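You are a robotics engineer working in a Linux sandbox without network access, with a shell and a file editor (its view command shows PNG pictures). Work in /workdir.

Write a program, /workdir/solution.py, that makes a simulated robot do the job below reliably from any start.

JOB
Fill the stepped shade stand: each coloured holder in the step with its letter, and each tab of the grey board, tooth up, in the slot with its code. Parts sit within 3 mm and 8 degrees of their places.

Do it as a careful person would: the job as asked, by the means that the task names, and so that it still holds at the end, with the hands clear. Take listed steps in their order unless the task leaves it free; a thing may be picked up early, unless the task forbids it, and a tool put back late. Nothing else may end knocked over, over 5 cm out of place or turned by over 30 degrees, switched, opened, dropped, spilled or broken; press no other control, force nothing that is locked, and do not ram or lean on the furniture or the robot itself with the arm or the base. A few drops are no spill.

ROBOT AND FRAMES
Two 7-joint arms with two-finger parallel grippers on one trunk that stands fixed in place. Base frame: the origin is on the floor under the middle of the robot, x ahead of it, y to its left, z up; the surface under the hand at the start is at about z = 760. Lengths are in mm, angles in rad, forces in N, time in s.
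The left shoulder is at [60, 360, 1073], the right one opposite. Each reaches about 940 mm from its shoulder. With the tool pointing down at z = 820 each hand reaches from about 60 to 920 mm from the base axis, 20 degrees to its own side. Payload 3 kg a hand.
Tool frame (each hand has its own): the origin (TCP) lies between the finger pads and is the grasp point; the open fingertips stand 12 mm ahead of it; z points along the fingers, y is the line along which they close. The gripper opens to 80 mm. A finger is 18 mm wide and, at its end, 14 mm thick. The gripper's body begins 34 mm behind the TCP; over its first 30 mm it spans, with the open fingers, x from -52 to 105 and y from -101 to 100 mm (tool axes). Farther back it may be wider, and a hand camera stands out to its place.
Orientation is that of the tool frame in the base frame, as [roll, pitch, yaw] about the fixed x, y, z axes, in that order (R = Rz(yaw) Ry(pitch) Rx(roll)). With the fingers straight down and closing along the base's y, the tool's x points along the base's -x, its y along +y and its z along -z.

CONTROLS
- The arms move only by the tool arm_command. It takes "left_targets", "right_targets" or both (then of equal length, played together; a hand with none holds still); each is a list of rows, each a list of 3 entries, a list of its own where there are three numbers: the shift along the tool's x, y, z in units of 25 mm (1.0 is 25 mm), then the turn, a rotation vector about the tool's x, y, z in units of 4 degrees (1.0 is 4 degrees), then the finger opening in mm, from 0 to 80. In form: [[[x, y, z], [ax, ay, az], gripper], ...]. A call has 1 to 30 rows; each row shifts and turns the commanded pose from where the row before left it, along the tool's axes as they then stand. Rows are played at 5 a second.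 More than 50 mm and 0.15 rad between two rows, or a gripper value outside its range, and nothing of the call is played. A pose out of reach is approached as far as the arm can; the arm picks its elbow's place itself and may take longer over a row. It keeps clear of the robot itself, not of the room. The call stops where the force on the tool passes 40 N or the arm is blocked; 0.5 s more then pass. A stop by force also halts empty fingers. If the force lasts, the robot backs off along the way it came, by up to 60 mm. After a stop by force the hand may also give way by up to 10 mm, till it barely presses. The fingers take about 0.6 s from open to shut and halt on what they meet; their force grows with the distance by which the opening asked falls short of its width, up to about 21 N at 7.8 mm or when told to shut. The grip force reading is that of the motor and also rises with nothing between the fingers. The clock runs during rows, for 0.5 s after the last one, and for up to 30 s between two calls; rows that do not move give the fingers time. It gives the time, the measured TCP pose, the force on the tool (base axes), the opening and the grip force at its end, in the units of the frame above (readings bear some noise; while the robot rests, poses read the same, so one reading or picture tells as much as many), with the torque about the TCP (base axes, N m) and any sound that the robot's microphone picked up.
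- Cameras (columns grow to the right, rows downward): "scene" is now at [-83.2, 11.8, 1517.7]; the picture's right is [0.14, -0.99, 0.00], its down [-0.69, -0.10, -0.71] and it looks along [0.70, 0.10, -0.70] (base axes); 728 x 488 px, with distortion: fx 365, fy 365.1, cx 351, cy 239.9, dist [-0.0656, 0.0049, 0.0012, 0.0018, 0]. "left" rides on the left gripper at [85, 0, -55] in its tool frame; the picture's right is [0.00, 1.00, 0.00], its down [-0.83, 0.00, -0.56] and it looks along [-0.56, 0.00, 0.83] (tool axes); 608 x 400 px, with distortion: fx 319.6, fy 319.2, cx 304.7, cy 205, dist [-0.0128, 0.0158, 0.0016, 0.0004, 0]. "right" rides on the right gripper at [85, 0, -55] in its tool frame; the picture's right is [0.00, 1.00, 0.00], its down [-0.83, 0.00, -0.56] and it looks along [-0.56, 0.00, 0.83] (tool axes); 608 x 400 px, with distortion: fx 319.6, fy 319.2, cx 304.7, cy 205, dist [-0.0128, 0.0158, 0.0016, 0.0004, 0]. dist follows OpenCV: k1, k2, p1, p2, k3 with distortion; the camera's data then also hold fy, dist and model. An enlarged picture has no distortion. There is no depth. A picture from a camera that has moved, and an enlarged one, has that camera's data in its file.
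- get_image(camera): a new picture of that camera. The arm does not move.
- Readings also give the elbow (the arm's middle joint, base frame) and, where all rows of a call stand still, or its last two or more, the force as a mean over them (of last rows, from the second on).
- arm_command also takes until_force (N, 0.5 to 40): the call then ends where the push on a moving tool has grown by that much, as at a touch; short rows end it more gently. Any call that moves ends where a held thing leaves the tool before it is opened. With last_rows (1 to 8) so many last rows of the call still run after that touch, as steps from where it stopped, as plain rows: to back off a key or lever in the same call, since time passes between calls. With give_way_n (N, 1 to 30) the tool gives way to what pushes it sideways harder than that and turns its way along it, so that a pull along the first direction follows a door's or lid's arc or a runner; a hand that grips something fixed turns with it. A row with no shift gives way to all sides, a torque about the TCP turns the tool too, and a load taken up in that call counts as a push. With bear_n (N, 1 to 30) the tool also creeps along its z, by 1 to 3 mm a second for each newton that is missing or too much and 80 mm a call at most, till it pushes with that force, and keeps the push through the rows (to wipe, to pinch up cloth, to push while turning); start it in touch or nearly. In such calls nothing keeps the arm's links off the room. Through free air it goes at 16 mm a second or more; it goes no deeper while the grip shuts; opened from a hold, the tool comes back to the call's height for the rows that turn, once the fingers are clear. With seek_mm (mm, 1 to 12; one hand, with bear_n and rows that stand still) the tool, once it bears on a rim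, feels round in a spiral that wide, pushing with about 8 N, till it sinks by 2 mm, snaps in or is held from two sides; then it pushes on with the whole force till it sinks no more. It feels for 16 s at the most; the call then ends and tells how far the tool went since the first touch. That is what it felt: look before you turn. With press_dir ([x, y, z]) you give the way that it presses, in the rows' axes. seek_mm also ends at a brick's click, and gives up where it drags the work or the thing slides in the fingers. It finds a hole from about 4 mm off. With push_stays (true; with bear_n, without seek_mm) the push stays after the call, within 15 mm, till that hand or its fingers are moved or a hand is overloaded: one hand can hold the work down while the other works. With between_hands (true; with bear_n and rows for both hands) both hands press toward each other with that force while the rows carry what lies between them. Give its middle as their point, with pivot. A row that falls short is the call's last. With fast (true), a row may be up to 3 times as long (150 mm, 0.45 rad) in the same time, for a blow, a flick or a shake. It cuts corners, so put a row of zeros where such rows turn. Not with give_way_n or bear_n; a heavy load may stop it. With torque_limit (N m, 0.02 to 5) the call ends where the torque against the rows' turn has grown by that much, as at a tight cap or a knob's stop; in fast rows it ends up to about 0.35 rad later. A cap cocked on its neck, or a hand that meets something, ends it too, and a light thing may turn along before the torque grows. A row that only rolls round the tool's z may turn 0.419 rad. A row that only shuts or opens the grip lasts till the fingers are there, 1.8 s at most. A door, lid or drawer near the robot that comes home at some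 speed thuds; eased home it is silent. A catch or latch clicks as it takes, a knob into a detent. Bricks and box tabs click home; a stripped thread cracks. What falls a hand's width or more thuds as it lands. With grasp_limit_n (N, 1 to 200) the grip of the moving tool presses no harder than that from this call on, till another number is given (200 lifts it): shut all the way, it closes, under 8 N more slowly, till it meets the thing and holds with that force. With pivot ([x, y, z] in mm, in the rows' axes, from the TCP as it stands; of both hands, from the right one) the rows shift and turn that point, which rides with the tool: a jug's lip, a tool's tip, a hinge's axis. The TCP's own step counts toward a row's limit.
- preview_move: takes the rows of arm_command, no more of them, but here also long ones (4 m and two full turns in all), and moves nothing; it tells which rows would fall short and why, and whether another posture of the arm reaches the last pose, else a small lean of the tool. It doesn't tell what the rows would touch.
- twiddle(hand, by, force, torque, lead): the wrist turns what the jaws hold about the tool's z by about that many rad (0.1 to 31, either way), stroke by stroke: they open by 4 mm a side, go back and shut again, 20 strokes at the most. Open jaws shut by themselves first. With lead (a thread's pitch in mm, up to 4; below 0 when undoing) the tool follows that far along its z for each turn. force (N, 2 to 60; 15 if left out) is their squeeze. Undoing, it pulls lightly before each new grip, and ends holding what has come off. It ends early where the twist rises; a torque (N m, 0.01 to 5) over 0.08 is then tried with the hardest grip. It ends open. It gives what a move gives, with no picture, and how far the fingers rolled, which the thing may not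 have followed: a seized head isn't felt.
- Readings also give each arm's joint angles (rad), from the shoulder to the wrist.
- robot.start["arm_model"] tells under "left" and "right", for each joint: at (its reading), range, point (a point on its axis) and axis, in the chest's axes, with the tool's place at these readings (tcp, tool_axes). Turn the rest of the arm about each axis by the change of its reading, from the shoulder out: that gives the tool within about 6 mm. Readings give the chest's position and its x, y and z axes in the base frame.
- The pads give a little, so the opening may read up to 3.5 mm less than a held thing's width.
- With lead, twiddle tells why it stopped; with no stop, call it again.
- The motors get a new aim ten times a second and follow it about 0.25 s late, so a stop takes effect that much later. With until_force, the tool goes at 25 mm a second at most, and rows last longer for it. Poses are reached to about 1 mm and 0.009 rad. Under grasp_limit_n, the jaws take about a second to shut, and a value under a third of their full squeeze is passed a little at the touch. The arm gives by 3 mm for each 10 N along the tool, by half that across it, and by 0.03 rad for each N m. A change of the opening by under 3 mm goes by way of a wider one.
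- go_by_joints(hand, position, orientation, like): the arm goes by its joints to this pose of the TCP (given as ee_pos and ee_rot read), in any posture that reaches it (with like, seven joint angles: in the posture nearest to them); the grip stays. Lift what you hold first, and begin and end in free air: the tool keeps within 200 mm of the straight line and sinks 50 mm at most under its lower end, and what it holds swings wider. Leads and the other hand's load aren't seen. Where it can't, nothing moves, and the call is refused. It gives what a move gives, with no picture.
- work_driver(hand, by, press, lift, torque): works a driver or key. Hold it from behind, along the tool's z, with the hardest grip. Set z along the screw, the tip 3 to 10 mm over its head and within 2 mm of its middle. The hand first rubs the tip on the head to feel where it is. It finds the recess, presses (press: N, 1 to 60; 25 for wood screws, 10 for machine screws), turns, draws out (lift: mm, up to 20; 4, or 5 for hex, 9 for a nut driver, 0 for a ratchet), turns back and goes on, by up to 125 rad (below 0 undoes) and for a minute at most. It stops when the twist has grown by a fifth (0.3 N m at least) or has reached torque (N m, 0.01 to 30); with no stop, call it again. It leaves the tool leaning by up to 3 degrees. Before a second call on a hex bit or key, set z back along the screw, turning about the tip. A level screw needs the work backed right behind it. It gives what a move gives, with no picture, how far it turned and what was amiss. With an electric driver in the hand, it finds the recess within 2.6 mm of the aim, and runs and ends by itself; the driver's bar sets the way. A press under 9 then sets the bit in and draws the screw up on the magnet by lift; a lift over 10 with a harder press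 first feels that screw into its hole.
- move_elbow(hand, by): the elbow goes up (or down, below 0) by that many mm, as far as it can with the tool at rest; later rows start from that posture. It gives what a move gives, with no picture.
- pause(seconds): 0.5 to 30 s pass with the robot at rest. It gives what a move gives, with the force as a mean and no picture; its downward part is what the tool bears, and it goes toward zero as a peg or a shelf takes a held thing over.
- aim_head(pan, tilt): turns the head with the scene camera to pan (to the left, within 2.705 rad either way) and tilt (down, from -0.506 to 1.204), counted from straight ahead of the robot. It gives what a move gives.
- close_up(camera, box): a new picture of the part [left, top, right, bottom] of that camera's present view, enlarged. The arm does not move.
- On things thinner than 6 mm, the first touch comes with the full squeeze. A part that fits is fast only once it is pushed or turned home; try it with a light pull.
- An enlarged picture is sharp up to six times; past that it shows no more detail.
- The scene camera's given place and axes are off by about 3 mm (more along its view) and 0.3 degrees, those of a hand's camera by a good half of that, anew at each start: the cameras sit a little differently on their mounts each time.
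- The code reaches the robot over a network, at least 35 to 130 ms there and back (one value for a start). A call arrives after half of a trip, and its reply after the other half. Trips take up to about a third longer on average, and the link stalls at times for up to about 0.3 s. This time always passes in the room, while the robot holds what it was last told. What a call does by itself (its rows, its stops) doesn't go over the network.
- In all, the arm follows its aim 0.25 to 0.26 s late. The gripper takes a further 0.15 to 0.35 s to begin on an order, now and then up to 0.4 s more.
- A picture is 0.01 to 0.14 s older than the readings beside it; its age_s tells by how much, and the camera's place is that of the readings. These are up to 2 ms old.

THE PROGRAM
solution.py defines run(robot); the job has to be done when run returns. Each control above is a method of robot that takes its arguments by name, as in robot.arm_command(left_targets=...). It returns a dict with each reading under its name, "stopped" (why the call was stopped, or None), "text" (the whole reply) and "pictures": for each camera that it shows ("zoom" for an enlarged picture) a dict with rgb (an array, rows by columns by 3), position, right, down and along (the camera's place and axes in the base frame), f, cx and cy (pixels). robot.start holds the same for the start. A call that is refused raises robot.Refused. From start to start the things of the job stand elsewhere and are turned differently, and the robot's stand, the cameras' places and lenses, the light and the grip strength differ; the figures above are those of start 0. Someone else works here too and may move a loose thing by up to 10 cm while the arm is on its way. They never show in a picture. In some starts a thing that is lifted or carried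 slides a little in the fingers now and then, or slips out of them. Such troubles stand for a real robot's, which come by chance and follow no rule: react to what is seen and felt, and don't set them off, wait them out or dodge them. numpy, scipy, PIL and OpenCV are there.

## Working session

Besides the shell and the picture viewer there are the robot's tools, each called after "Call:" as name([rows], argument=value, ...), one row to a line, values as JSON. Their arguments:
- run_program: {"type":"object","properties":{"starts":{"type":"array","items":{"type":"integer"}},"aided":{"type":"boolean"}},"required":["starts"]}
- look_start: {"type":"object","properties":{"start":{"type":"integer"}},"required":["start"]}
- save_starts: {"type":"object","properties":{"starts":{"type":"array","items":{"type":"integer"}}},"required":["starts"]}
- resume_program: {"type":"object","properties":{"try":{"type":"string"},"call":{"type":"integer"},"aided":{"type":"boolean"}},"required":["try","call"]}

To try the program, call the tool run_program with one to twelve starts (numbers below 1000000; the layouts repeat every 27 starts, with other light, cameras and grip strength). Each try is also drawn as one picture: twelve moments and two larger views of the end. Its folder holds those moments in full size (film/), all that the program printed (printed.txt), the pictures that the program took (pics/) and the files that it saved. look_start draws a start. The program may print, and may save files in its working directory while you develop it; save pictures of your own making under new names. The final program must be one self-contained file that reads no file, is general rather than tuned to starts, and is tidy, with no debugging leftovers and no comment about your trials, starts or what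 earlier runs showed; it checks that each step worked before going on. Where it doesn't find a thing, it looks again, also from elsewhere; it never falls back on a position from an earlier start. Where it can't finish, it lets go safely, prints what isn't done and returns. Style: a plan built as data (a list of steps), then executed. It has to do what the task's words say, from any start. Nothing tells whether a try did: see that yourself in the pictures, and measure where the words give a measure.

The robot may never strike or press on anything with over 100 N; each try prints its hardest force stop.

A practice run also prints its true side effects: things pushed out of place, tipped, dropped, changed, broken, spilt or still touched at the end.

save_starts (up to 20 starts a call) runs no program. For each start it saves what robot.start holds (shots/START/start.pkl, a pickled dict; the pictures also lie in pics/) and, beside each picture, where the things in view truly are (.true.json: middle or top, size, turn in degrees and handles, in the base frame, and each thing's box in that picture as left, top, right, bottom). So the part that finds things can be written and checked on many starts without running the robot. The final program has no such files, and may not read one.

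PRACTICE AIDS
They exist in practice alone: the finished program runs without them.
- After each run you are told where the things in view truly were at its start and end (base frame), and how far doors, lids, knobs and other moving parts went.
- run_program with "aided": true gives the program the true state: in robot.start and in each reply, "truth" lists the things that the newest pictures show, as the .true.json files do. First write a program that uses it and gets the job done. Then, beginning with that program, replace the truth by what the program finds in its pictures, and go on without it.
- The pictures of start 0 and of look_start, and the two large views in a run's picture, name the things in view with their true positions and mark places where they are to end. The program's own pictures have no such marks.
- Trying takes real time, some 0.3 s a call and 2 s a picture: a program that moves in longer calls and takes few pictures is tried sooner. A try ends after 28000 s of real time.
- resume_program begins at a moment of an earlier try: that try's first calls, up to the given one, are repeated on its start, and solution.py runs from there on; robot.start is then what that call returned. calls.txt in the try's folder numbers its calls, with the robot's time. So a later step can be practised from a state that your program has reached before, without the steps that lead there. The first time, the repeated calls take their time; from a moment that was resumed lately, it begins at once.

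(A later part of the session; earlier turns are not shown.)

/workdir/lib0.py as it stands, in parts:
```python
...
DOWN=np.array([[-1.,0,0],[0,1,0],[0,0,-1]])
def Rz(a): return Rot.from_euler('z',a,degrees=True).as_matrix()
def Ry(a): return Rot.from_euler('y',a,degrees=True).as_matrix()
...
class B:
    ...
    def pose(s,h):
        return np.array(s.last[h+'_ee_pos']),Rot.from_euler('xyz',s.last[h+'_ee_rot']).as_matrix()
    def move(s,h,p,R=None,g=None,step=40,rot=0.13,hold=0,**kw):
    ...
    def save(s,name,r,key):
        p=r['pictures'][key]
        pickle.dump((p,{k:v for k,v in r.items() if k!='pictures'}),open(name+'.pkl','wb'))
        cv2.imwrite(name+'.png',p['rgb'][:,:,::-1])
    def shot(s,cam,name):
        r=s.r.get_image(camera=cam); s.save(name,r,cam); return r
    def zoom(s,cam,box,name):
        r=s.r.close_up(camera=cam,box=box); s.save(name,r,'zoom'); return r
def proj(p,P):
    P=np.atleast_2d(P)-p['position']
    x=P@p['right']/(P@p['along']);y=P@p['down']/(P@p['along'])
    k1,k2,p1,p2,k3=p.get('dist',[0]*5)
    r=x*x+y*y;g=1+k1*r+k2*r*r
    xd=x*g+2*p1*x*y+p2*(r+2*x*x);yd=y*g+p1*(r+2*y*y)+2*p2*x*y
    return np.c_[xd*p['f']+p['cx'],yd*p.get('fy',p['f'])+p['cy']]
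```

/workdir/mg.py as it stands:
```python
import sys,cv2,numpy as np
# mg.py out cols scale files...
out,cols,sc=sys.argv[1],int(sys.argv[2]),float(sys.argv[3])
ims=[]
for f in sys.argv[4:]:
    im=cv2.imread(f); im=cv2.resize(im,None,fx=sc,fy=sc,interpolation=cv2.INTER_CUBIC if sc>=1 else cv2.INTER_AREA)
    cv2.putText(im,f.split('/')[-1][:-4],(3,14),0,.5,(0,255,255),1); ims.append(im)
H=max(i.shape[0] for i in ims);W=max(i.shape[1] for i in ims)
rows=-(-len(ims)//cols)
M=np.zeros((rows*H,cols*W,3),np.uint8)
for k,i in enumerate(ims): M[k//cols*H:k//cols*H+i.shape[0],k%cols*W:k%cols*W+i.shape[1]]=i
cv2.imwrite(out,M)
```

Call:
run_program(starts=[0], aided=true)

```text
start 0: the program ran to its end; ended at 78 s after 63 calls; force stops 0; side effects: none; picture: runs/005_start0/film.png
truly, at the start (base frame, mm): sample tab middle [648.0, 252.0, 794.0], turned -90.0 degrees; sample tab middle [700.0, 286.0, 794.0], turned -90.0 degrees; sample tab middle [648.0, 2.0, 794.0], turned -90.0 degrees; sample tab middle [700.0, -32.0, 794.0], turned -90.0 degrees; tab holder middle [636.0, -125.0, 772.0], turned -14.0 degrees; sample tab middle [648.0, -66.0, 794.0], turned -90.0 degrees; sample tab middle [700.0, 218.0, 794.0], turned -90.0 degrees; sample tab middle [700.0, -66.0, 794.0], turned -90.0 degrees; sample tab middle [648.0, 286.0, 794.0], turned -90.0 degrees; tab holder middle [560.0, 320.0, 777.0], turned 135.0 degrees; sample tab middle [700.0, 2.0, 794.0], turned -90.0 degrees; sample tab middle [648.0, -32.0, 794.0], turned -90.0 degrees; sample tab middle [648.0, 218.0, 794.0], turned -90.0 degrees; sample tab middle [700.0, 252.0, 794.0], turned -90.0 degrees; tab holder middle [565.0, 110.0, 778.0], turned -90.0 degrees;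 pink flask lid middle [688.0, -243.0, 975.0], turned -90.0 degrees
truly, at the end (base frame, mm): sample tab middle [648.0, 252.0, 794.0], turned -90.0 degrees; sample tab middle [700.0, 286.0, 794.0], turned -90.0 degrees; sample tab middle [648.0, 2.0, 794.0], turned -90.0 degrees; sample tab middle [700.0, -32.0, 794.0], turned -90.0 degrees; tab holder middle [636.0, -125.0, 772.0], turned -14.0 degrees; sample tab middle [648.0, -66.0, 794.0], turned -90.0 degrees; sample tab middle [700.0, 218.0, 794.0], turned -90.0 degrees; sample tab middle [700.0, -66.0, 794.0], turned -90.0 degrees; sample tab middle [648.0, 286.0, 794.0], turned -90.0 degrees; tab holder middle [560.0, 320.0, 777.0], turned 135.0 degrees; sample tab middle [700.0, 2.0, 794.0], turned -90.0 degrees; sample tab middle [648.0, -32.0, 794.0], turned -90.0 degrees; sample tab middle [648.0, 218.0, 794.0], turned -90.0 degrees; sample tab middle [700.0, 252.0, 794.0], turned -90.0 degrees; tab holder middle [565.0, 110.0, 778.0], turned -90.0 degrees; shade board middle [640.0, 110.0, 769.0], turned -90.0 degrees
00.0, 2.0, 794.0], 'size': [10.0, 7.0, 57.0], 'yaw': -90.0, 'tilt': 0, 'foot_top_z': [766.0, 823.0]}, {'name': 'sample tab', 'centre': [648.0, -32.0, 794.0], 'size': [10.0, 7.0, 57.0], 'yaw': -90.0, 'tilt': 0, 'foot_top_z': [766.0, 823.0]}, {'name': 'sample tab', 'centre': [648.0, 218.0, 794.0], 'size': [10.0, 7.0, 57.0], 'yaw': -90.0, 'tilt': 0, 'foot_top_z': [766.0, 823.0]}, {'name': 'sample tab', 'centre': [700.0, 252.0, 794.0], 'size': [10.0, 7.0, 57.0], 'yaw': -90.0, 'tilt': 0, 'foot_top_z': [766.0, 823.0]}, {'name': 'tab holder', 'centre': [565.0, 110.0, 778.0], 'size': [100.0, 24.0, 24.0], 'yaw': -90.0, 'tilt': 0, 'foot_top_z': [766.0, 790.0]}, {'name': 'shade board', 'centre':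 [640.0, 110.0, 769.0], 'size': [410.0, 200.0, 18.0], 'yaw': -90.0, 'tilt': 0, 'foot_top_z': [760.0, 778.0]}]
[599.9, 199.8, 901.0] [-3.14, -0.005, 1.567]
[599.9, 199.8, 900.9] [-3.14, -0.005, 1.567]
[599.9, 199.8, 900.9] [-3.14, -0.005, 1.567]
[0, 0, 0] 64.0 [599.9, 199.8, 900.9] [-3.14, -0.005, 1.567] [-0.1, 0.4, -0.6]
[1, 0, 0] 64.8 [600.0, 200.9, 900.8] [-3.14, -0.005, 1.567] [-0.5, -0.3, 0.1]
[1, 0, 0] 65.5 [599.6, 201.8, 900.9] [-3.14, -0.005, 1.567] [0.1, 0.7, -0.7]
[-1, 0, 0] 66.3 [599.8, 200.6, 901.0] [-3.14, -0.005, 1.567] [0.2, -0.2, -1.1]
[-1, 0, 0] 67.0 [599.9, 199.6, 901.9] [-3.14, -0.005, 1.567] [0.0, 0.0, 0.3]
[0, 1, 0] 67.8 [600.9, 200.2, 902.0] [-3.14, -0.005, 1.567] [-0.2, 0.2, -0.3]
[0, 1, 0] 68.5 [601.8, 200.0, 901.9] [-3.14, -0.005, 1.567] [0.2, -1.0, 0.5]
[0, -1, 0] 69.3 [600.8, 200.0, 901.8] [3.142, -0.005, 1.567] [0.4, 0.0, -0.6]
[0, -1, 0] 70.0 [599.8, 199.7, 901.8] [3.142, -0.005, 1.567] [0.4, -0.8, 0.6]
[0.3, 0, 0] 70.8 [599.8, 199.8, 901.7] [-3.14, -0.005, 1.567] [0.1, 0.2, 0.6]
[0.3, 0, 0] 71.5 [599.8, 199.8, 901.7] [-3.14, -0.005, 1.567] [0.4, 0.8, -0.6]
[0.3, 0, 0] 72.3 [599.8, 201.0, 901.8] [-3.14, -0.005, 1.567] [0.6, 0.1, 0.8]
[0, 0, 1] 73.0 [599.9, 200.7, 900.8] [-3.14, -0.005, 1.567] [-0.9, -0.8, -0.1]
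[0, 0, -1] 73.8 [599.7, 200.7, 901.7] [-3.14, -0.005, 1.567] [0.3, -0.4, -0.2]
[0, 0, 10] 74.5 [599.9, 200.5, 891.1] [-3.14, -0.005, 1.567] [1.2, 0.5, 0.4]
[0, 0, -10] 75.3 [599.9, 200.7, 901.5] [-3.14, -0.005, 1.567] [-0.4, -0.2, 0.1]
[10, 0, 0] 76.0 [599.2, 210.1, 901.6] [3.142, -0.004, 1.566] [-0.1, -0.2, 0.0]
[-10, 0, 0] 76.8 [599.1, 200.3, 901.4] [-3.14, -0.005, 1.567] [0.2, 0.9, -0.3]
[0, 0, 0] 77.5 [599.3, 200.5, 901.6] [-3.14, -0.005, 1.567] [-1.1, 0.5, 0.2]
[0, 0, 0] 78.3 [599.3, 200.5, 901.6] [-3.14, -0.005, 1.567] [0.1, -0.3, 0.0]
```

```bash
cd /workdir; d=runs/005_start0; cut -c1-170 $d/printed.txt | grep "^left t"; python3 mg.py v/a.png 3 1 $d/a[0-8].png;  python3 mg.py v/b.png 3 1 $d/h?.png $d/t?.png $d/y0.png
```

```text
left t 4.9 to [713.7 110.  926.9] err [-7.6 18.4  8.2] [ 0.08 -2.03  0.16] None F [-0.4, -0.2, 0.3] w 79.7 []
left t 7.4 to [636.  110.  917.4] err [-1.9 -1.9 -1.2] [ 0.09 -0.11 -0.21] None F [0.1, 0.5, -0.5] w 79.7 []
left t 9.1 to [604.3 110.  903.2] err [ 0.2  0.8 -0.1] [-0.42  0.1  -0.02] None F [0.4, 0.6, -0.1] w 79.7 []
left t 11.7 to [647.1 136.9 917.4] err [ 1.3 -0.2 -0.9] [ 0.23 -0.06  0.22] None F [0.1, -0.4, 0.1] w 79.7 []
left t 14.3 to [674.  148.  917.4] err [-1.1  0.3  0.8] [-0.23 -0.15 -0.1 ] None F [-0.1, -0.4, -0.8] w 79.7 []
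left t 16.4 to [674.   90.7 921.5] err [-1.1 -0.3  1.6] [ 0.27  0.19 -0.02] None F [0.4, 0.1, 0.5] w 79.7 []
left t 20.2 to [658.6 110.  922. ] err [ 1.6  0.7 -1.1] [0.09 0.31 0.08] None F [0.2, 0.1, 0.0] w 79.7 []
left t 22.9 to [647.1  83.1 917.4] err [ 0.2 -0.5  0.2] [-0.27 -0.27 -0.1 ] None F [-0.1, -0.3, -0.7] w 79.7 []
left t 25.6 to [674.   72.  917.4] err [-0.7 -0.1 -0.7] [ 0.    0.03 -0.01] None F [-1.2, 0.1, -0.3] w 79.7 []
left t 27.6 to [674.  129.3 921.5] err [-0.3  0.2  1.5] [ 0.08 -0.03  0.12] None F [-0.3, 0.3, -0.1] w 79.7 []
left t 29.6 to [565.   88.7 887.5] err [ 0.8 -0.  -0.7] [-0.12 -0.21 -0.3 ] None F [-0.5, 0.3, -0.3] w 79.7 []
left t 33.5 to [604.7 110.  881.9] err [-0.6  0.9 -1.2] [0.17 0.21 0.26] None F [-0.4, -0.6, -0.5] w 79.7 []
left t 35.9 to [526.3 110.  882.3] err [1.1 0.8 1.7] [ 0.09 -0.08 -0.3 ] None F [-0.4, -1.0, -1.1] w 79.7 []
left t 39.8 to [565.  131.3 887.5] err [-1.5 -0.6 -0.9] [-0.23 -0.03  0.3 ] None F [0.2, 0.8, 0.9] w 79.7 []
left t 42.1 to [674.  278.9 900.8] err [ 0.  -0.1  1.1] [0.23 0.02 0.01] None F [0.3, 0.7, 0.0] w 79.7 []
left t 46.0 to [610.9 252.  884.9] err [ 0.9 -0.7 -0.5] [-0.02  0.12 -0.04] None F [-0.6, -0.2, 0.1] w 79.7 []
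left t 49.0 to [713.7 252.  896.9] err [0.4 1.6 0.2] [ 0.03  0.03 -0.11] None F [0.2, 0.3, 0.2] w 79.7 []
left t 53.0 to [674.  225.1 900.8] err [-0.3 -1.  -0.4] [-0.   -0.21 -0.13] None F [-0.3, 0.3, 0.1] w 79.7 []
left t 55.7 to [509.7 269.7 866.1] err [-0.3 -1.2 -1.7] [-0.19  0.08  0.37] None F [-0.5, 0.6, 0.1] w 79.7 []
left t 60.1 to [600. 200. 900.] err [-0.2 -0.1  0.8] [ 0.29  0.2  -0.39] None F [-0.7, 0.7, 0.2] w 79.7 []
```

View /workdir/v/a.png

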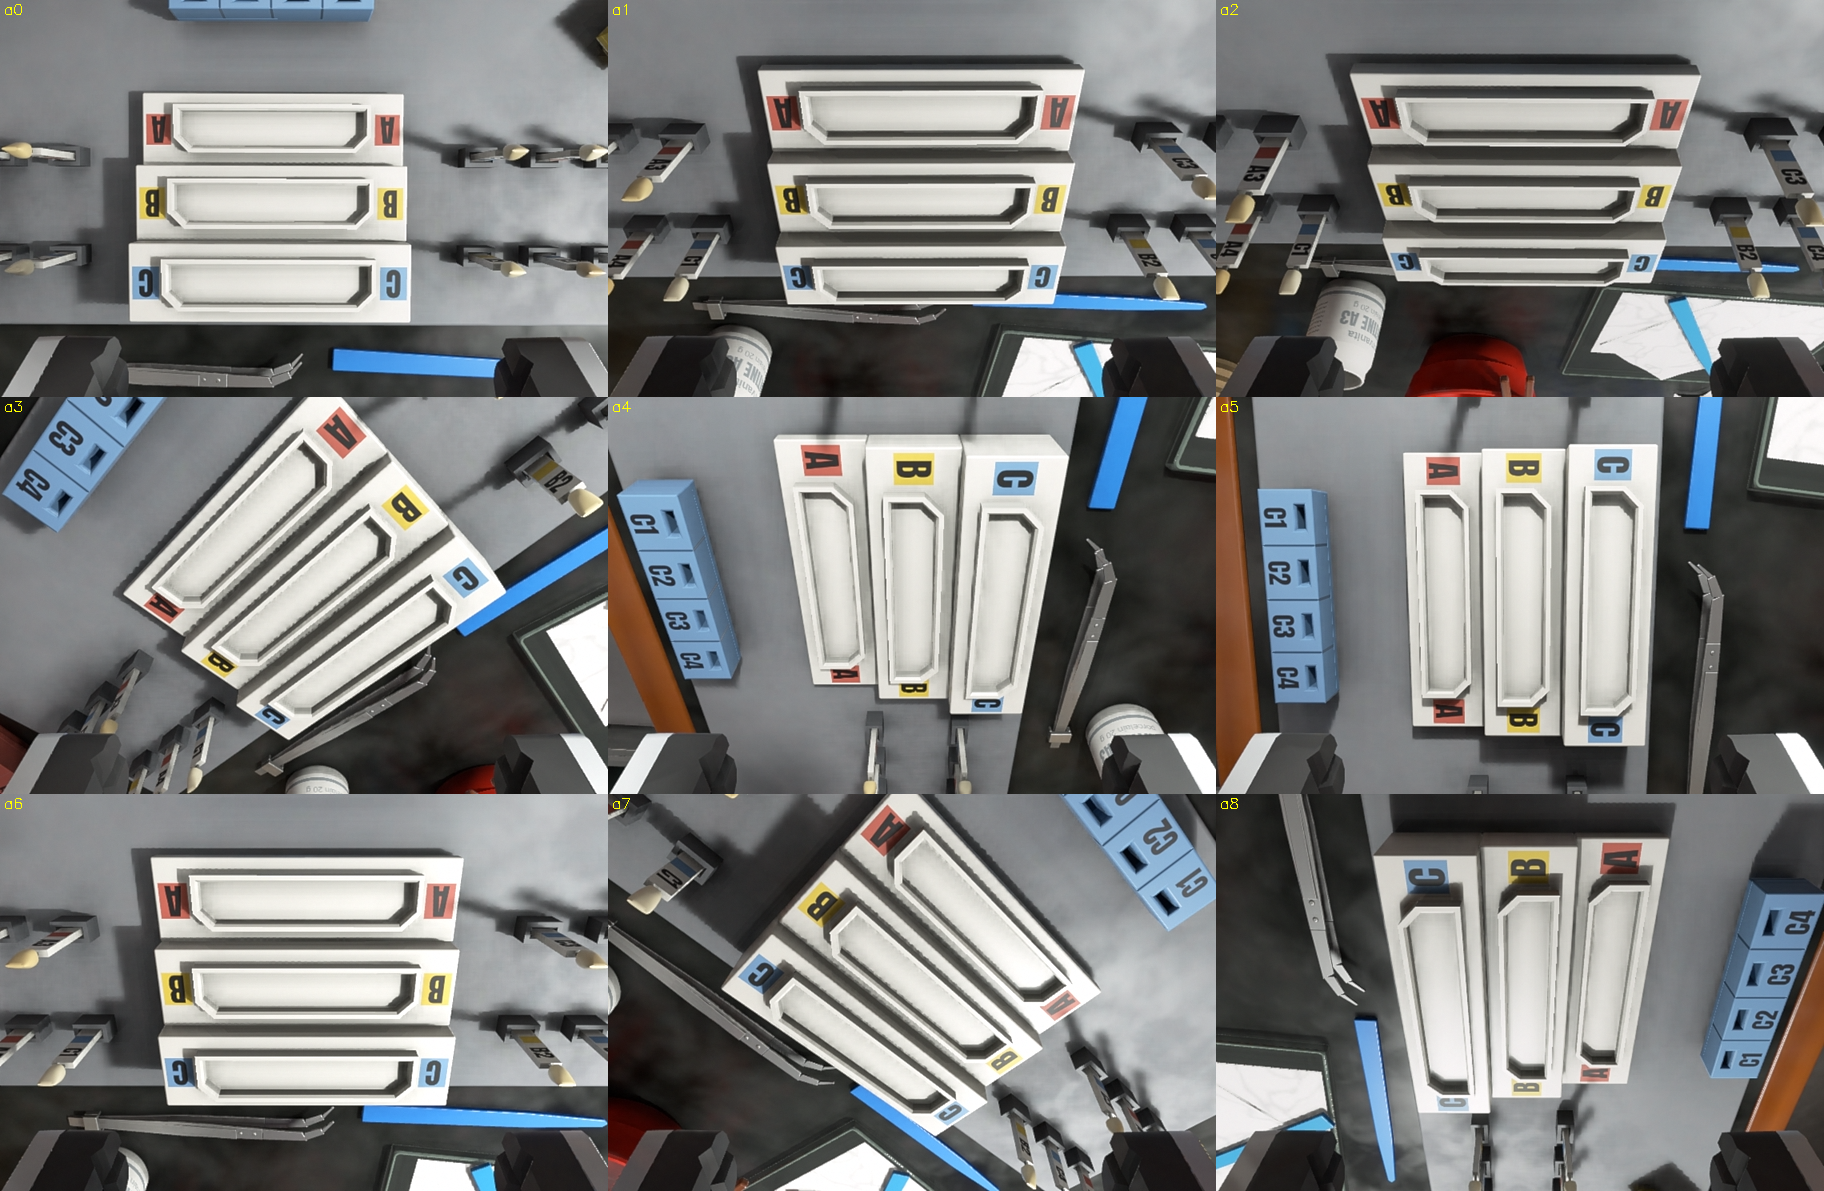

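View /workdir/v/b.png

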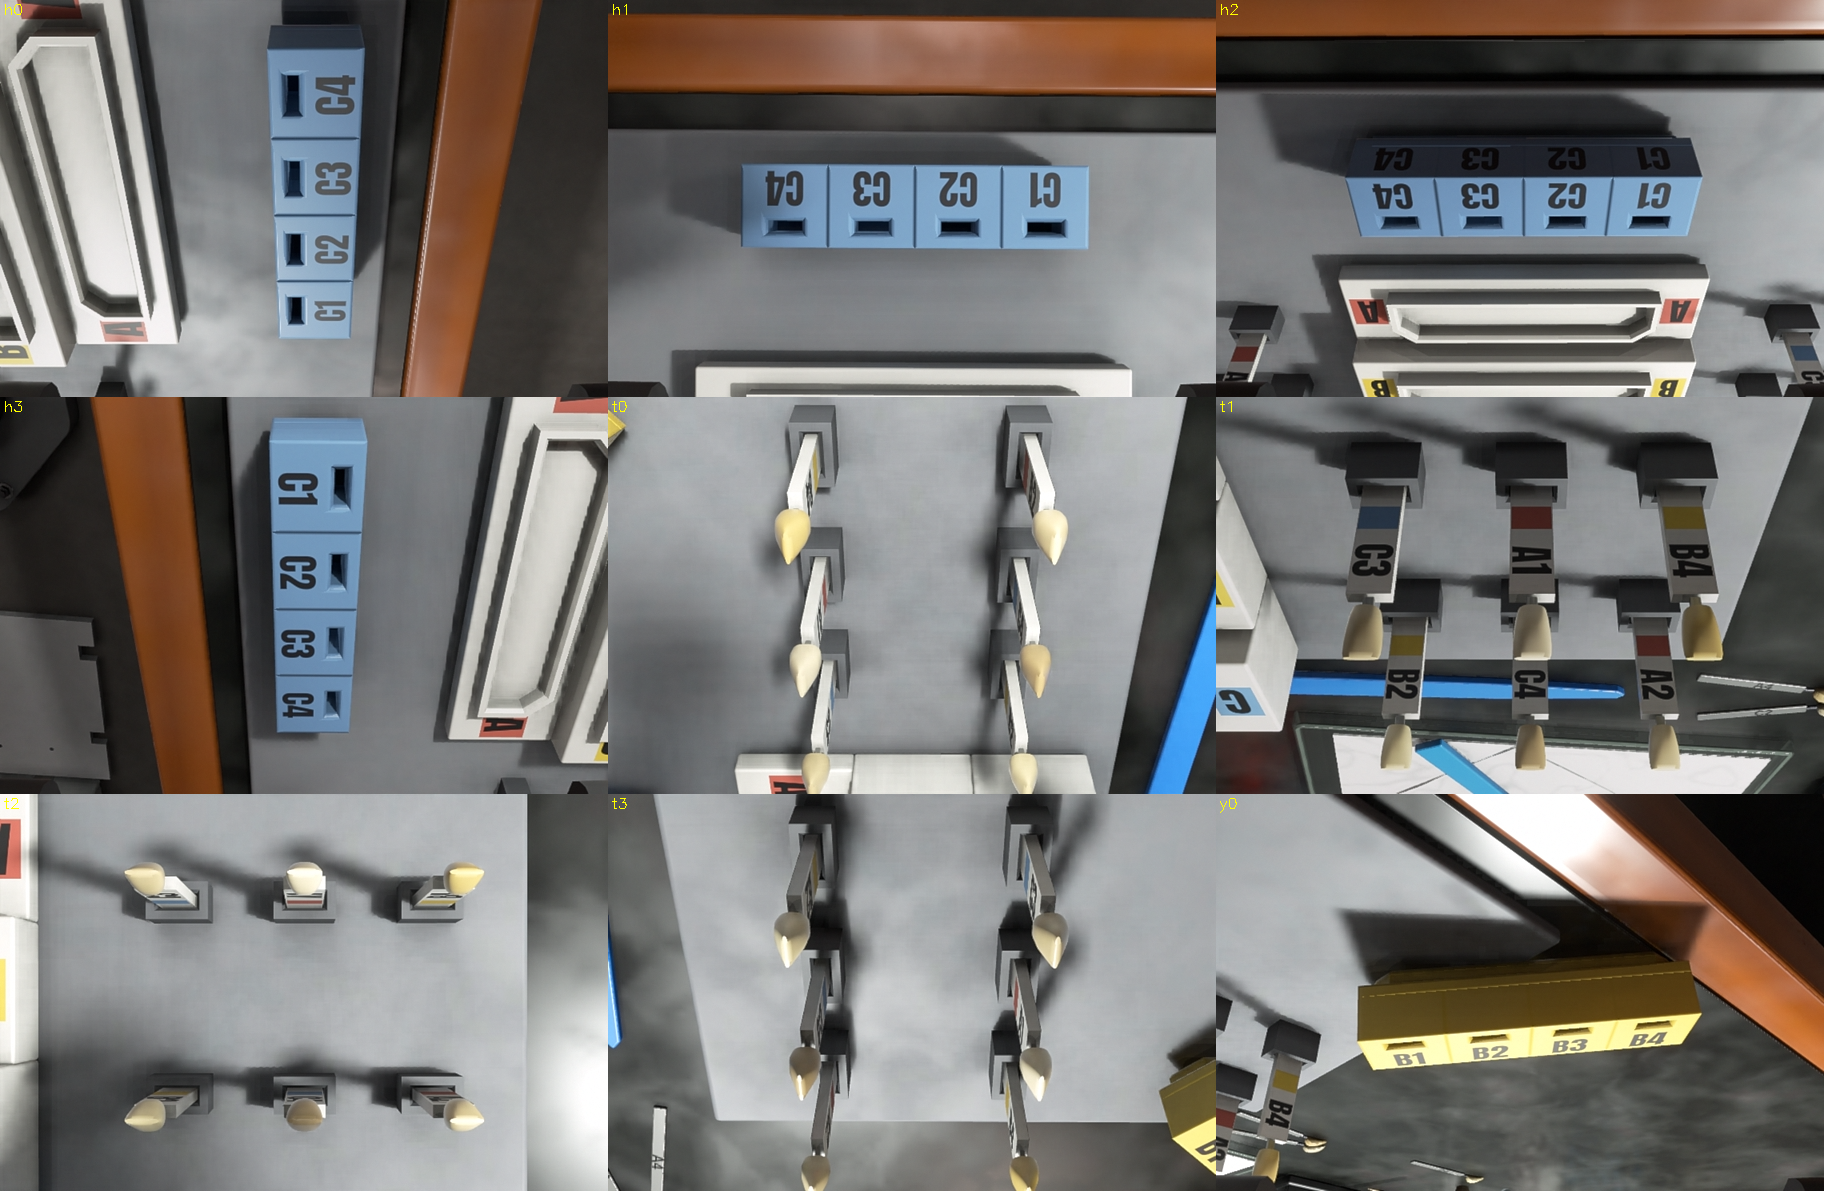

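```bash
cd /workdir; cat > geo.py <<'E'
import pickle,numpy as np,cv2
from lib0 import *
def load(f): return pickle.load(open(f,'rb'))
def ray(p,u,v):
    d=p['along']+p['right']*(u-p['cx'])/p['f']+p['down']*(v-p['cy'])/p['f']; return d/np.linalg.norm(d)
def ortho(p,o,ex,ey,w,h,s,grid=10):
    gx,gy=np.meshgrid(np.arange(int(w*s))/s,np.arange(int(h*s))/s)
    P=np.array(o)+gx[...,None]*np.array(ex)+gy[...,None]*np.array(ey)
    uv=proj(p,P.reshape(-1,3)).reshape(gx.shape+(2,)).astype(np.float32)
    im=cv2.remap(p['rgb'][:,:,::-1],uv[...,0],uv[...,1],cv2.INTER_CUBIC).copy()
    if grid:
        for a in range(0,int(w),grid):
            for b in range(0,int(h),grid): cv2.circle(im,(int(a*s),int(b*s)),1,(0,255,0),-1)
    return im
def tri(obs):
    A=np.zeros((3,3));b=np.zeros(3)
    for p,u,v in obs:
        d=ray(p,u,v);M=np.eye(3)-np.outer(d,d);A+=M;b+=M@p['position']
    X=np.linalg.solve(A,b)
    return X.round(1),[np.round(proj(p,X)[0]-[u,v],1).tolist() for p,u,v in obs]
E
cat > g1.py <<'E'
from geo import *
P={n:load(f'runs/005_start0/{n}.pkl')[0] for n in 'a0 a1 a2 a3 a4 a5 a6 a7 a8 a9 h0 h1 h2 h3 t0 t1 t2 t3 y0'.split()}
off={f'a{i}':(608*(i%3),397*(i//3)) for i in range(9)}
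def T(name,**k): print(name,*tri([(P[n],u-off[n][0],v-off[n][1]) for n,(u,v) in k.items()]))
T('A front left',a0=(403,95),a1=(1084,70),a4=(775,439),a6=(463,858),a8=(1627,1082))
T('A front right',a0=(143,93),a1=(759,70),a4=(814,684),a6=(151,857),a8=(1670,838))
T('B front left',a0=(407,168),a1=(1074,163),a4=(865,446),a6=(459,950))
T('C front left',a0=(410,244),a1=(1065,247),a4=(963,456),a6=(454,1037))
T('C back left',a0=(410,322),a1=(1055,303),a4=(1068,456),a6=(446,1105))
T('C back right',a0=(131,320),a1=(787,303),a4=(1021,713),a6=(168,1105))
T('rim A fl',a0=(367,105),a1=(1042,90),a4=(793,487),a6=(419,875))
T('rim A fr',a0=(173,103),a1=(799,90),a4=(822,668),a6=(190,875))
T('rim B fl',a0=(371,179),a1=(1037,183),a4=(883,497),a6=(416,968))
T('rim C fl',a0=(373,259),a1=(1030,266),a4=(981,508),a6=(412,1055))
r=load('runs/005_start0/a1.pkl')[1]
for n in ('a1','a4','a8','a0'):
    p,r=load(f'runs/005_start0/{n}.pkl')
    R=Rot.from_euler('xyz',r['left_ee_rot']).as_matrix()
    print(R.T@(p['position']-r['left_ee_pos']),(R.T@np.c_[p['right'],p['down'],p['along']]).round(4).tolist(),p['f'],p['cx'],p['cy'])
print(r['text'])
E
python3 g1.py
```

```text
A front left [614.3 180.2 774.2] [[-0.8, 1.1], [-1.4, -1.2], [-4.9, -1.4], [-1.2, 0.6], [-2.6, 1.4]]
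A front right [613.8  42.8 774.7] [[-0.5, 1.5], [-2.9, -0.5], [-3.6, -1.4], [-1.1, 0.7], [-3.5, 2.3]]
B front left [653.3 180.5 785.7] [[-0.4, 0.8], [-0.4, 0.2], [-2.6, -1.3], [-0.4, 1.0]]
C front left [690.9 179.8 798.2] [[-0.0, 1.4], [-0.3, -0.6], [-1.8, 0.2], [0.5, 0.6]]
C back left [728.9 180.5 798.3] [[0.7, 1.0], [-1.8, 0.9], [-3.5, -2.0], [0.2, 0.7]]
C back right [728.9  43.2 797.6] [[-0.9, 2.2], [0.2, 0.8], [-2.7, -1.3], [-0.1, 0.1]]
rim A fl [620.9 161.4 780.2] [[1.0, 1.7], [-3.4, -0.7], [-3.0, 0.0], [1.6, 1.2]]
rim A fr [620.9  60.7 781. ] [[0.2, 3.0], [-1.0, 0.9], [-4.7, -1.4], [-1.0, 1.5]]
rim B fl [659.5 161.8 792. ] [[0.5, 1.9], [-4.2, -0.2], [-3.5, -0.5], [3.0, 0.9]]
rim C fl [697.8 161.5 803.3] [[0.7, 2.1], [-4.0, -1.1], [-3.3, 0.1], [3.7, 1.3]]Traceback (most recent call last):
  File "/workdir/g1.py", line 18, in <module>
    R=Rot.from_euler('xyz',r['left_ee_rot']).as_matrix()
                           ~^^^^^^^^^^^^^^^
KeyError: 'left_ee_rot'
```

```bash
cd /workdir; python3 -c "
from geo import *
p,r=load('runs/005_start0/a1.pkl'); print({k:v for k,v in r.items() if k!='truth'}); print({k:v for k,v in p.items() if k!='rgb'})
p,r=load('runs/004_start0/l1.pkl'); print({k:v for k,v in r.items() if k!='truth'}); print({k:v for k,v in p.items() if k!='rgb'})
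for s in (0,1,2,3,4):
  st=load(f'shots/{s}/start.pkl')
  for h in ('left','right'):
    p=st['pictures'][h]; R=Rot.from_euler('xyz',st[h+'_ee_rot']).as_matrix()
    print(s,h,(R.T@(p['position']-st[h+'_ee_pos'])).round(2),(R.T@np.c_[p['right'],p['down'],p['along']]).round(4).T.tolist(),p['f'],p['fy'],p['cx'],p['cy'],p['dist'],p['rgb'].shape)
  p=st['pictures']['scene']; print(p['position'],p['f'],p['fy'],p['cx'],p['cy'],p['dist'],p['rgb'].shape)
"
```

```text
{'stopped': None, 'text': '1.48 times; it has an f, cx and cy of its own', '1.48 times; it has an f, cx and cy of its own': ''}
{'position': array([549.2, 109. , 972. ]), 'right': array([4.4e-03, 1.0e+00, 7.0e-04]), 'down': array([ 0.826 , -0.004 ,  0.5635]), 'along': array([ 0.5635, -0.0019, -0.8261]), 'f': 474.6, 'cx': 305.2, 'cy': 206.4, 'age_s': 0.03}
{'stopped': None, 'text': 'taken', 'taken': ''}
{'position': array([555.7, 255.1, 936.8]), 'right': array([1.6e-03, 1.0e+00, 6.0e-04]), 'down': array([ 0.828 , -0.0016,  0.5607]), 'along': array([ 5.607e-01, -3.000e-04, -8.280e-01]), 'f': 319.6, 'cx': 304.7, 'cy': 205.0, 'fy': 319.2, 'dist': array([-0.0128,  0.0158,  0.0016,  0.0004,  0.    ]), 'model': 'radial', 'age_s': 0.041}
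0 left [ 84.7    0.76 -56.  ] [[-0.0016, 1.0, 0.001], [-0.8275, -0.0007, -0.5614], [-0.5614, -0.0018, 0.8275]] 319.6 319.2 304.7 205.0 [-0.0128  0.0158  0.0016  0.0004  0.    ] (400, 608, 3)
0 right [ 85.6   -0.73 -53.9 ] [[-0.0017, 1.0, 0.0012], [-0.8273, -0.0007, -0.5617], [-0.5617, -0.0019, 0.8273]] 319.6 319.2 304.7 205.0 [-0.0128  0.0158  0.0016  0.0004  0.    ] (400, 608, 3)
[ -83.2   11.8 1517.7] 365.0 365.1 351.0 239.9 [-0.0656  0.0049  0.0012  0.0018  0.    ] (488, 728, 3)
1 left [ 85.3    0.52 -55.5 ] [[-0.0023, 1.0, -0.0012], [-0.8268, -0.0026, -0.5625], [-0.5625, -0.0003, 0.8268]] 319.6 319.2 304.7 205.0 [-0.0128  0.0158  0.0016  0.0004  0.    ] (400, 608, 3)
1 right [ 85.2   -0.52 -53.7 ] [[-0.0024, 1.0, 0.0002], [-0.8267, -0.0019, -0.5625], [-0.5625, -0.0015, 0.8268]] 319.6 319.2 304.7 205.0 [-0.0128  0.0158  0.0016  0.0004  0.    ] (400, 608, 3)
[ -84.4   -8.4 1514.9] 387.4 387.4 351.0 239.9 [-0.0656  0.0049  0.0012  0.0018  0.    ] (488, 728, 3)
2 left [ 84.9   -0.32 -56.  ] [[0.0003, 1.0, -0.0006], [-0.827, -0.0001, -0.5621], [-0.5621, 0.0007, 0.827]] 319.6 319.2 304.7 205.0 [-0.0128  0.0158  0.0016  0.0004  0.    ] (400, 608, 3)
2 right [ 84.9    0.88 -53.7 ] [[0.0015, 1.0, -0.0004], [-0.8271, 0.001, -0.5622], [-0.5622, 0.0012, 0.8271]] 319.6 319.2 304.7 205.0 [-0.0128  0.0158  0.0016  0.0004  0.    ] (400, 608, 3)
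[ -82.9   -3.1 1516.8] 386.6 386.6 351.0 239.9 [-0.0656  0.0049  0.0012  0.0018  0.    ] (488, 728, 3)
3 left [ 85.    -0.78 -56.  ] [[-0.0013, 1.0, -0.0006], [-0.8263, -0.0014, -0.5631], [-0.5631, -0.0003, 0.8263]] 319.6 319.2 304.7 205.0 [-0.0128  0.0158  0.0016  0.0004  0.    ] (400, 608, 3)
3 right [ 84.6    0.63 -53.8 ] [[-0.0027, 1.0, -0.0004], [-0.8263, -0.0024, -0.5631], [-0.5631, -0.0011, 0.8263]] 319.6 319.2 304.7 205.0 [-0.0128  0.0158  0.0016  0.0004  0.    ] (400, 608, 3)
[-8.3400e+01 -7.0000e-01  1.5158e+03] 402.1 402.1 351.0 239.9 [-0.0656  0.0049  0.0012  0.0018  0.    ] (488, 728, 3)
4 left [ 84.8    0.57 -55.9 ] [[-0.0006, 1.0, 0.0003], [-0.8269, -0.0004, -0.5623], [-0.5623, -0.0005, 0.8269]] 319.6 319.2 304.7 205.0 [-0.0128  0.0158  0.0016  0.0004  0.    ] (400, 608, 3)
4 right [ 85.7   -0.63 -53.9 ] [[0.0002, 1.0, 0.0001], [-0.827, 0.0002, -0.5621], [-0.5621, -0.0, 0.827]] 319.6 319.2 304.7 205.0 [-0.0128  0.0158  0.0016  0.0004  0.    ] (400, 608, 3)
[ -81.2   -6.  1520.1] 328.8 328.8 351.0 239.9 [-0.0656  0.0049  0.0012  0.0018  0.    ] (488, 728, 3)
```

```bash
cd /workdir; sed -i "s/pickle.dump((p,{k:v for k,v in r.items() if k!='pictures'}),open/pickle.dump((p,{k:v for k,v in s.last.items() if k!='pictures'}),open/" lib0.py
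cat lib0.py > solution.py; cat >> solution.py <<'E'
def run(robot):
    b=B(robot)
    def look(name,target,dist,yaw,lean,box=(102,67,506,333),h='left'):
        R=Rz(yaw)@Ry(lean)@DOWN
        al=R@np.array([-.56,0,.83]); al/=np.linalg.norm(al)
        p=np.array(target)-dist*al-R@np.array([85,0,-55])
        b.move(h,p,R,hold=3)
        return b.zoom(h,list(box),name)
    def exact(h,p,R,g=None):
        b.move(h,p,R,g=g,hold=1)
        b.move(h,p,R,g=g,hold=1)
    RL=Rz(-90)@DOWN
    b.move('right',[550,-150,1080])
    b.move('left',[600,230,950],RL,g=20)
    look('g0',[600,230,980],400,90,-56,(102,67,506,333),'right')
    look('g1',[600,230,960],300,90,-56,(243,160,365,240),'right')
    def tabs(r): print([(t['centre'],t['yaw'],t['tilt'],t['size']) for t in r.get('truth',[]) if t['name']=='sample tab' and t['centre'][2]>800])
    for k,(y,z) in enumerate(((218,803),(252,798),(286,812))):
        b.move('left',[648,y,860],RL,g=20)
        exact('left',[648,y,835],RL)
        b.move('left',[648,y,z],RL,step=10,until_force=8)
        b.zoom('left',[182,230,426,390],f'pre{k}')
        r=b.move('left',[648,y,z],RL,g=0,hold=5); print(r['text'])
        b.zoom('left',[182,230,426,390],f'shut{k}')
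        b.move('left',[648,y,z+40],RL,step=10)
        r=b.move('left',[600,230,950],RL,hold=2)
        r=b.zoom('left',[182,230,426,390],f'held{k}'); 
        r=b.zoom('right',[243,170,365,250],f'side{k}'); 
        r=b.shot('right',f'sidefull{k}'); tabs(r)
        b.move('left',[648,y,z+40],RL)
        exact('left',[648,y,z+18],RL)
        r=b.move('left',[648,y,z],RL,step=5,until_force=4); print(r['text'][-300:])
        b.move('left',b.pose('left')[0],RL,g=20,hold=3)
        b.move('left',[648,y,860],RL,g=20)
    b.move('left',[600,230,950],DOWN,g=20)
    b.zoom('right',[102,67,506,333],'g2')
    b.zoom('right',[243,160,365,240],'g3')
E
```

```text
(no output)
```

Call:
run_program(starts=[0], aided=true)

```text
start 0: the program ran to its end; ended at 65 s after 63 calls; force stops 0; side effects: none; picture: runs/006_start0/film.png
truly, at the start (base frame, mm): sample tab middle [648.0, 252.0, 794.0], turned -90.0 degrees; sample tab middle [700.0, 286.0, 794.0], turned -90.0 degrees; sample tab middle [648.0, 2.0, 794.0], turned -90.0 degrees; sample tab middle [700.0, -32.0, 794.0], turned -90.0 degrees; tab holder middle [636.0, -125.0, 772.0], turned -14.0 degrees; sample tab middle [648.0, -66.0, 794.0], turned -90.0 degrees; sample tab middle [700.0, 218.0, 794.0], turned -90.0 degrees; sample tab middle [700.0, -66.0, 794.0], turned -90.0 degrees; sample tab middle [648.0, 286.0, 794.0], turned -90.0 degrees; tab holder middle [560.0, 320.0, 777.0], turned 135.0 degrees; sample tab middle [700.0, 2.0, 794.0], turned -90.0 degrees; sample tab middle [648.0, -32.0, 794.0], turned -90.0 degrees; sample tab middle [648.0, 218.0, 794.0], turned -90.0 degrees; sample tab middle [700.0, 252.0, 794.0], turned -90.0 degrees; tab holder middle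 [565.0, 110.0, 778.0], turned -90.0 degrees; pink flask lid middle [688.0, -243.0, 975.0], turned -90.0 degrees
truly, at the end (base frame, mm): sample tab middle [650.0, 251.0, 794.0], turned -90.0 degrees; sample tab middle [700.0, 286.0, 794.0], turned -90.0 degrees; sample tab middle [648.0, 2.0, 794.0], turned -90.0 degrees; sample tab middle [700.0, -32.0, 794.0], turned -90.0 degrees; tab holder middle [636.0, -125.0, 772.0], turned -14.0 degrees; sample tab middle [648.0, -66.0, 794.0], turned -90.0 degrees; sample tab middle [700.0, 218.0, 794.0], turned -90.0 degrees; sample tab middle [700.0, -66.0, 794.0], turned -90.0 degrees; sample tab middle [646.0, 286.0, 794.0], turned -90.0 degrees; tab holder middle [560.0, 320.0, 777.0], turned 135.0 degrees; sample tab middle [700.0, 2.0, 794.0], turned -90.0 degrees; sample tab middle [648.0, -32.0, 794.0], turned -90.0 degrees; sample tab middle [650.0, 218.0, 794.0], turned -90.0 degrees; sample tab middle [700.0, 252.0, 794.0], turned -90.0 degrees; tab holder middle [565.0, 110.0, 778.0], turned -90.0 degrees; shade stand middle [672.0, 110.0, 785.0], turned -90.0 degrees
w 19.6 []
left t 48.3 to [648. 286. 835.] err [-0.7 -0.1 -0.7] [-0.11  0.21 -0.1 ] None F [-0.3, -0.1, -0.3] w 19.6 []
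left t 49.8 to [648. 286. 812.] err [-1.3 -1.1  0.4] [-0.11  0.09 -0.22] None F [-0.2, 0.2, -0.1] w 19.6 []
left t 51.6 to [648. 286. 812.] err [0.1 0.6 0.1] [ 0.   -0.26  0.3 ] None F [-0.5, 0.4, 0.4] w 5.8 []
t: 51.6
left_ee_pos: [648.1, 286.6, 812.1]
left_ee_rot: [3.137, 0.0, 1.576]
left_force: [-0.5, 0.4, 0.4]
left_mean force: [-0.52, 0.02, -0.21]
left_moment: [0.02, 0.06, 0.03]
left_gripper_width: 5.8
left_grip_force: 21.1
left_joint angles: [-0.035, 0.543, 0.154, 2.053, -0.152, 0.552, -1.339]
left_elbow: [294.5, 353.3, 1303.4]
right_ee_pos: [598.6, 25.1, 998.1]
right_ee_rot: [3.134, 0.978, -1.573]
right_force: [-0.3, 0.7, 0.2]
right_mean force: [0.15, -0.07, -0.32]
right_moment: [0.02, -0.02, -0.01]
right_gripper_width: 80.0
right_grip_force: 0.1
right_joint angles: [0.45, 0.326, 0.024, 1.979, 1.347, 0.855, -2.073]
right_elbow: [221.9, -281.5, 1346.6]
left joints allow a turn about the tool's z of: [2.793, -4.189]
chest position: [-0.1, 0.1, 1072.9]
chest axes: [[1.0, 0.0, 0.0], [0.0, 1.0, 0.0], [0.0, 0.0, 1.0]]
head pan, tilt: [0.145, 0.778]
left t 53.0 to [648. 286. 852.] err [ 0.6 -0.5 -0.5] [-0.11  0.03 -0.1 ] None F [0.4, 0.1, 0.1] w 5.8 []
left t 54.8 to [600. 230. 950.] err [ 0.7  0.8 -0.1] [ 0.29  0.26 -0.1 ] None F [-0.5, 0.1, 0.5] w 5.8 []
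[([601.0, 230.0, 933.0], -90.0, 1, [10.0, 7.0, 57.0])]
left t 56.4 to [648. 286. 852.] err [-1.1 -0.7 -0.3] [ 0.   -0.21  0.18] None F [-1.0, -0.4, 0.4] w 5.8 []
left t 57.4 to [648. 286. 830.] err [-0.2  0.4 -0.3] [ 0.11 -0.09  0.18] None F [0.0, -0.4, -0.2] w 5.8 []
left t 58.3 to [648. 286. 830.] err [0.  0.3 0. ] [ 0.    0.44 -0.27] None F [0.5, -0.1, -0.1] w 5.8 []
left t 59.7 to [648. 286. 812.] err [0.9 0.  0.9] [-0.29 -0.09  0.3 ] None F [-0.5, 0.3, 0.5] w 5.8 []
ight_joint angles: [0.45, 0.326, 0.024, 1.979, 1.347, 0.855, -2.073]
right_elbow: [221.9, -281.5, 1346.6]
left joints allow a turn about the tool's z of: [2.793, -4.189]
chest position: [-0.1, 0.1, 1072.9]
chest axes: [[1.0, 0.0, 0.0], [0.0, 1.0, 0.0], [0.0, 0.0, 1.0]]
head pan, tilt: [0.145, 0.778]
left t 61.0 to [648.9 286.  812.9] err [ 0.4 -0.8  0.2] [ 0.17  0.03 -0.16] None F [-0.9, 0.1, -0.2] w 20.0 []
left t 62.0 to [648. 286. 860.] err [-0.5  0.  -1.1] [ 0.17  0.03 -0.16] None F [-0.1, -0.2, -0.3] w 20.0 []
left t 65.1 to [600. 230. 950.] err [-0.2  0.  -0.3] [-0.43 -0.4   0.43] None F [-0.2, 0.3, -0.5] w 20.0 []
```

```bash
cd /workdir; d=runs/006_start0; cut -c1-200 $d/printed.txt | grep -E "^left t|^\[|^right t"; python3 mg.py v/a.png 2 1.3 $d/g?.png;  python3 mg.py v/b.png 3 1 $d/shut?.png $d/held?.png $d/side?.png
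```

```text
right t 1.7 to [ 550. -150. 1080.] err [-0.5 -0.5 -2.9] [ 0.06 -0.11  0.  ] None F [-0.6, 0.6, -0.8] w 80.0 []
left t 4.9 to [600. 230. 950.] err [-0.1  0.3 -0.1] [-0.11 -0.21  0.01] None F [-0.3, -0.5, -0.3] w 20.1 []
right t 8.8 to [ 600.   -76.9 1019.7] err [ 1.3 -0.2  3. ] [ 0.09 -0.27 -0.19] None F [0.3, 0.1, 0.1] w 80.0 []
right t 10.7 to [600.   23.1 999.7] err [-1.8  1.9 -2. ] [-0.02  0.21  0.19] None F [0.2, -0.4, 0.4] w 80.0 []
left t 11.9 to [648. 218. 860.] err [ 1.7 -0.3 -0.8] [-0.    0.21  0.01] None F [0.4, -0.9, 0.6] w 20.1 []
left t 12.8 to [648. 218. 835.] err [ 0.3 -0.3 -0.3] [ 0.11 -0.21  0.01] None F [0.4, 0.0, -0.3] w 20.1 []
left t 13.8 to [648. 218. 835.] err [-0.7  0.6  0.8] [ 0.11 -0.21  0.01] None F [-0.3, 0.2, 0.4] w 20.1 []
left t 15.7 to [648. 218. 803.] err [-0.8  0.1  0.3] [-0.    0.32  0.01] None F [-0.3, -0.2, 0.0] w 20.1 []
left t 17.5 to [648. 218. 803.] err [ 0.   0.2 -0.4] [-0.    0.32  0.01] None F [0.2, 0.9, 0.9] w 2.6 []
left t 19.1 to [648. 218. 843.] err [-0.8 -0.3 -0.4] [ 0.11 -0.09  0.01] None F [0.1, -0.2, 0.4] w 2.6 []
left t 20.7 to [600. 230. 950.] err [-2.   0.7 -0.3] [-0.29 -0.21 -0.1 ] None F [0.4, -0.4, 0.4] w 2.6 []
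[([598.0, 231.0, 942.0], -90.0, 1, [10.0, 7.0, 57.0])]
left t 22.1 to [648. 218. 843.] err [ 0.9 -0.9  0.7] [-0.11 -0.26 -0.1 ] None F [-0.3, -0.4, 0.6] w 2.6 []
left t 23.1 to [648. 218. 821.] err [ 0.1 -0.1  0. ] [ 0.29  0.32 -0.1 ] None F [-0.4, 0.1, 0.5] w 2.6 []
left t 24.0 to [648. 218. 821.] err [ 0.   0.  -0.1] [-0.17  0.21 -0.1 ] None F [0.6, -0.4, -0.1] w 2.6 []
left t 25.8 to [648. 218. 803.] err [ 0.3  0.5 -0.4] [-0.11 -0.32  0.41] stopped in row 4 (left hand): the force on the tool changed by as much as was asked; the commanded pose now lies on the row's l
left t 27.1 to [648.3 218.5 802.6] err [-1.   0.3 -0.8] [ 0.23  0.09 -0.1 ] None F [-0.6, -0.9, -0.5] w 19.4 []
left t 28.2 to [648. 218. 860.] err [ 0.4  1.2 -0.2] [ 0.23  0.03 -0.1 ] None F [0.0, 0.0, -0.1] w 19.4 []
left t 29.0 to [648. 252. 860.] err [-0.5 -0.3 -0.2] [-0.4   0.03 -0.1 ] None F [0.0, -0.8, -1.0] w 19.4 []
left t 29.9 to [648. 252. 835.] err [ 0.3 -0.6 -0.3] [ 0.17 -0.03 -0.1 ] None F [0.8, 0.2, 0.5] w 19.4 []
left t 30.9 to [648. 252. 835.] err [ 0.2 -0.1 -0.2] [-0.11  0.03  0.18] None F [-0.4, 0.3, 0.0] w 19.4 []
left t 32.9 to [648. 252. 798.] err [1.1 0.9 2.1] [-0.11  0.03  0.3 ] None F [0.1, 0.5, -0.2] w 19.4 []
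left t 34.8 to [648. 252. 798.] err [0.1 0.5 0.5] [ 0.4   0.03 -0.16] None F [0.1, 3.1, 5.0] w 2.6 []
left t 36.2 to [648. 252. 838.] err [-0.6 -1.5 -1.4] [-0.11 -0.09 -0.22] None F [-0.2, -0.2, -0.2] w 2.6 []
left t 38.0 to [600. 230. 950.] err [ 0.1  0.3 -0.3] [-0.17  0.03  0.3 ] None F [-0.4, 0.3, -0.3] w 2.6 []
[([600.0, 229.0, 945.0], -90.0, 0, [10.0, 7.0, 57.0])]
left t 39.6 to [648. 252. 838.] err [-0.5 -1.7  0.1] [-0.11 -0.09 -0.22] None F [-0.2, -0.6, 0.2] w 2.6 []
left t 40.5 to [648. 252. 816.] err [1.1 0.6 1.3] [-0.   -0.09 -0.22] None F [0.3, -0.1, 0.1] w 2.6 []
left t 41.5 to [648. 252. 816.] err [ 0.1  0.3 -0.3] [ 0.   -0.09  0.41] None F [-0.5, 1.1, -0.4] w 2.6 []
left t 43.2 to [648. 252. 798.] err [-0.6  0.6  0.8] [-0.   -0.09 -0.1 ] stopped in row 4 (left hand): the force on the tool changed by as much as was asked; the commanded pose now lies on the row's l
left t 44.6 to [647.4 252.6 798.8] err [0.1 0.  0. ] [-0.   -0.09 -0.1 ] None F [0.7, 0.3, 0.4] w 19.6 []
left t 45.5 to [648. 252. 860.] err [ 1.   0.  -1.5] [0.4  0.26 0.41] None F [-0.7, 0.0, -1.3] w 19.6 []
left t 46.4 to [648. 286. 860.] err [1.1 1.1 1.2] [-0.11  0.21 -0.1 ] None F [0.8, -0.3, -0.1] w 19.6 []
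left t 47.4 to [648. 286. 835.] err [ 0.8 -1.2  1. ] [-0.   -0.38 -0.1 ] None F [-0.3, -0.4, -1.1] w 19.6 []
left t 48.3 to [648. 286. 835.] err [-0.7 -0.1 -0.7] [-0.11  0.21 -0.1 ] None F [-0.3, -0.1, -0.3] w 19.6 []
left t 49.8 to [648. 286. 812.] err [-1.3 -1.1  0.4] [-0.11  0.09 -0.22] None F [-0.2, 0.2, -0.1] w 19.6 []
left t 51.6 to [648. 286. 812.] err [0.1 0.6 0.1] [ 0.   -0.26  0.3 ] None F [-0.5, 0.4, 0.4] w 5.8 []
left t 53.0 to [648. 286. 852.] err [ 0.6 -0.5 -0.5] [-0.11  0.03 -0.1 ] None F [0.4, 0.1, 0.1] w 5.8 []
left t 54.8 to [600. 230. 950.] err [ 0.7  0.8 -0.1] [ 0.29  0.26 -0.1 ] None F [-0.5, 0.1, 0.5] w 5.8 []
[([601.0, 230.0, 933.0], -90.0, 1, [10.0, 7.0, 57.0])]
left t 56.4 to [648. 286. 852.] err [-1.1 -0.7 -0.3] [ 0.   -0.21  0.18] None F [-1.0, -0.4, 0.4] w 5.8 []
left t 57.4 to [648. 286. 830.] err [-0.2  0.4 -0.3] [ 0.11 -0.09  0.18] None F [0.0, -0.4, -0.2] w 5.8 []
left t 58.3 to [648. 286. 830.] err [0.  0.3 0. ] [ 0.    0.44 -0.27] None F [0.5, -0.1, -0.1] w 5.8 []
left t 59.7 to [648. 286. 812.] err [0.9 0.  0.9] [-0.29 -0.09  0.3 ] None F [-0.5, 0.3, 0.5] w 5.8 []
left t 61.0 to [648.9 286.  812.9] err [ 0.4 -0.8  0.2] [ 0.17  0.03 -0.16] None F [-0.9, 0.1, -0.2] w 20.0 []
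left t 62.0 to [648. 286. 860.] err [-0.5  0.  -1.1] [ 0.17  0.03 -0.16] None F [-0.1, -0.2, -0.3] w 20.0 []
left t 65.1 to [600. 230. 950.] err [-0.2  0.  -0.3] [-0.43 -0.4   0.43] None F [-0.2, 0.3, -0.5] w 20.0 []
```

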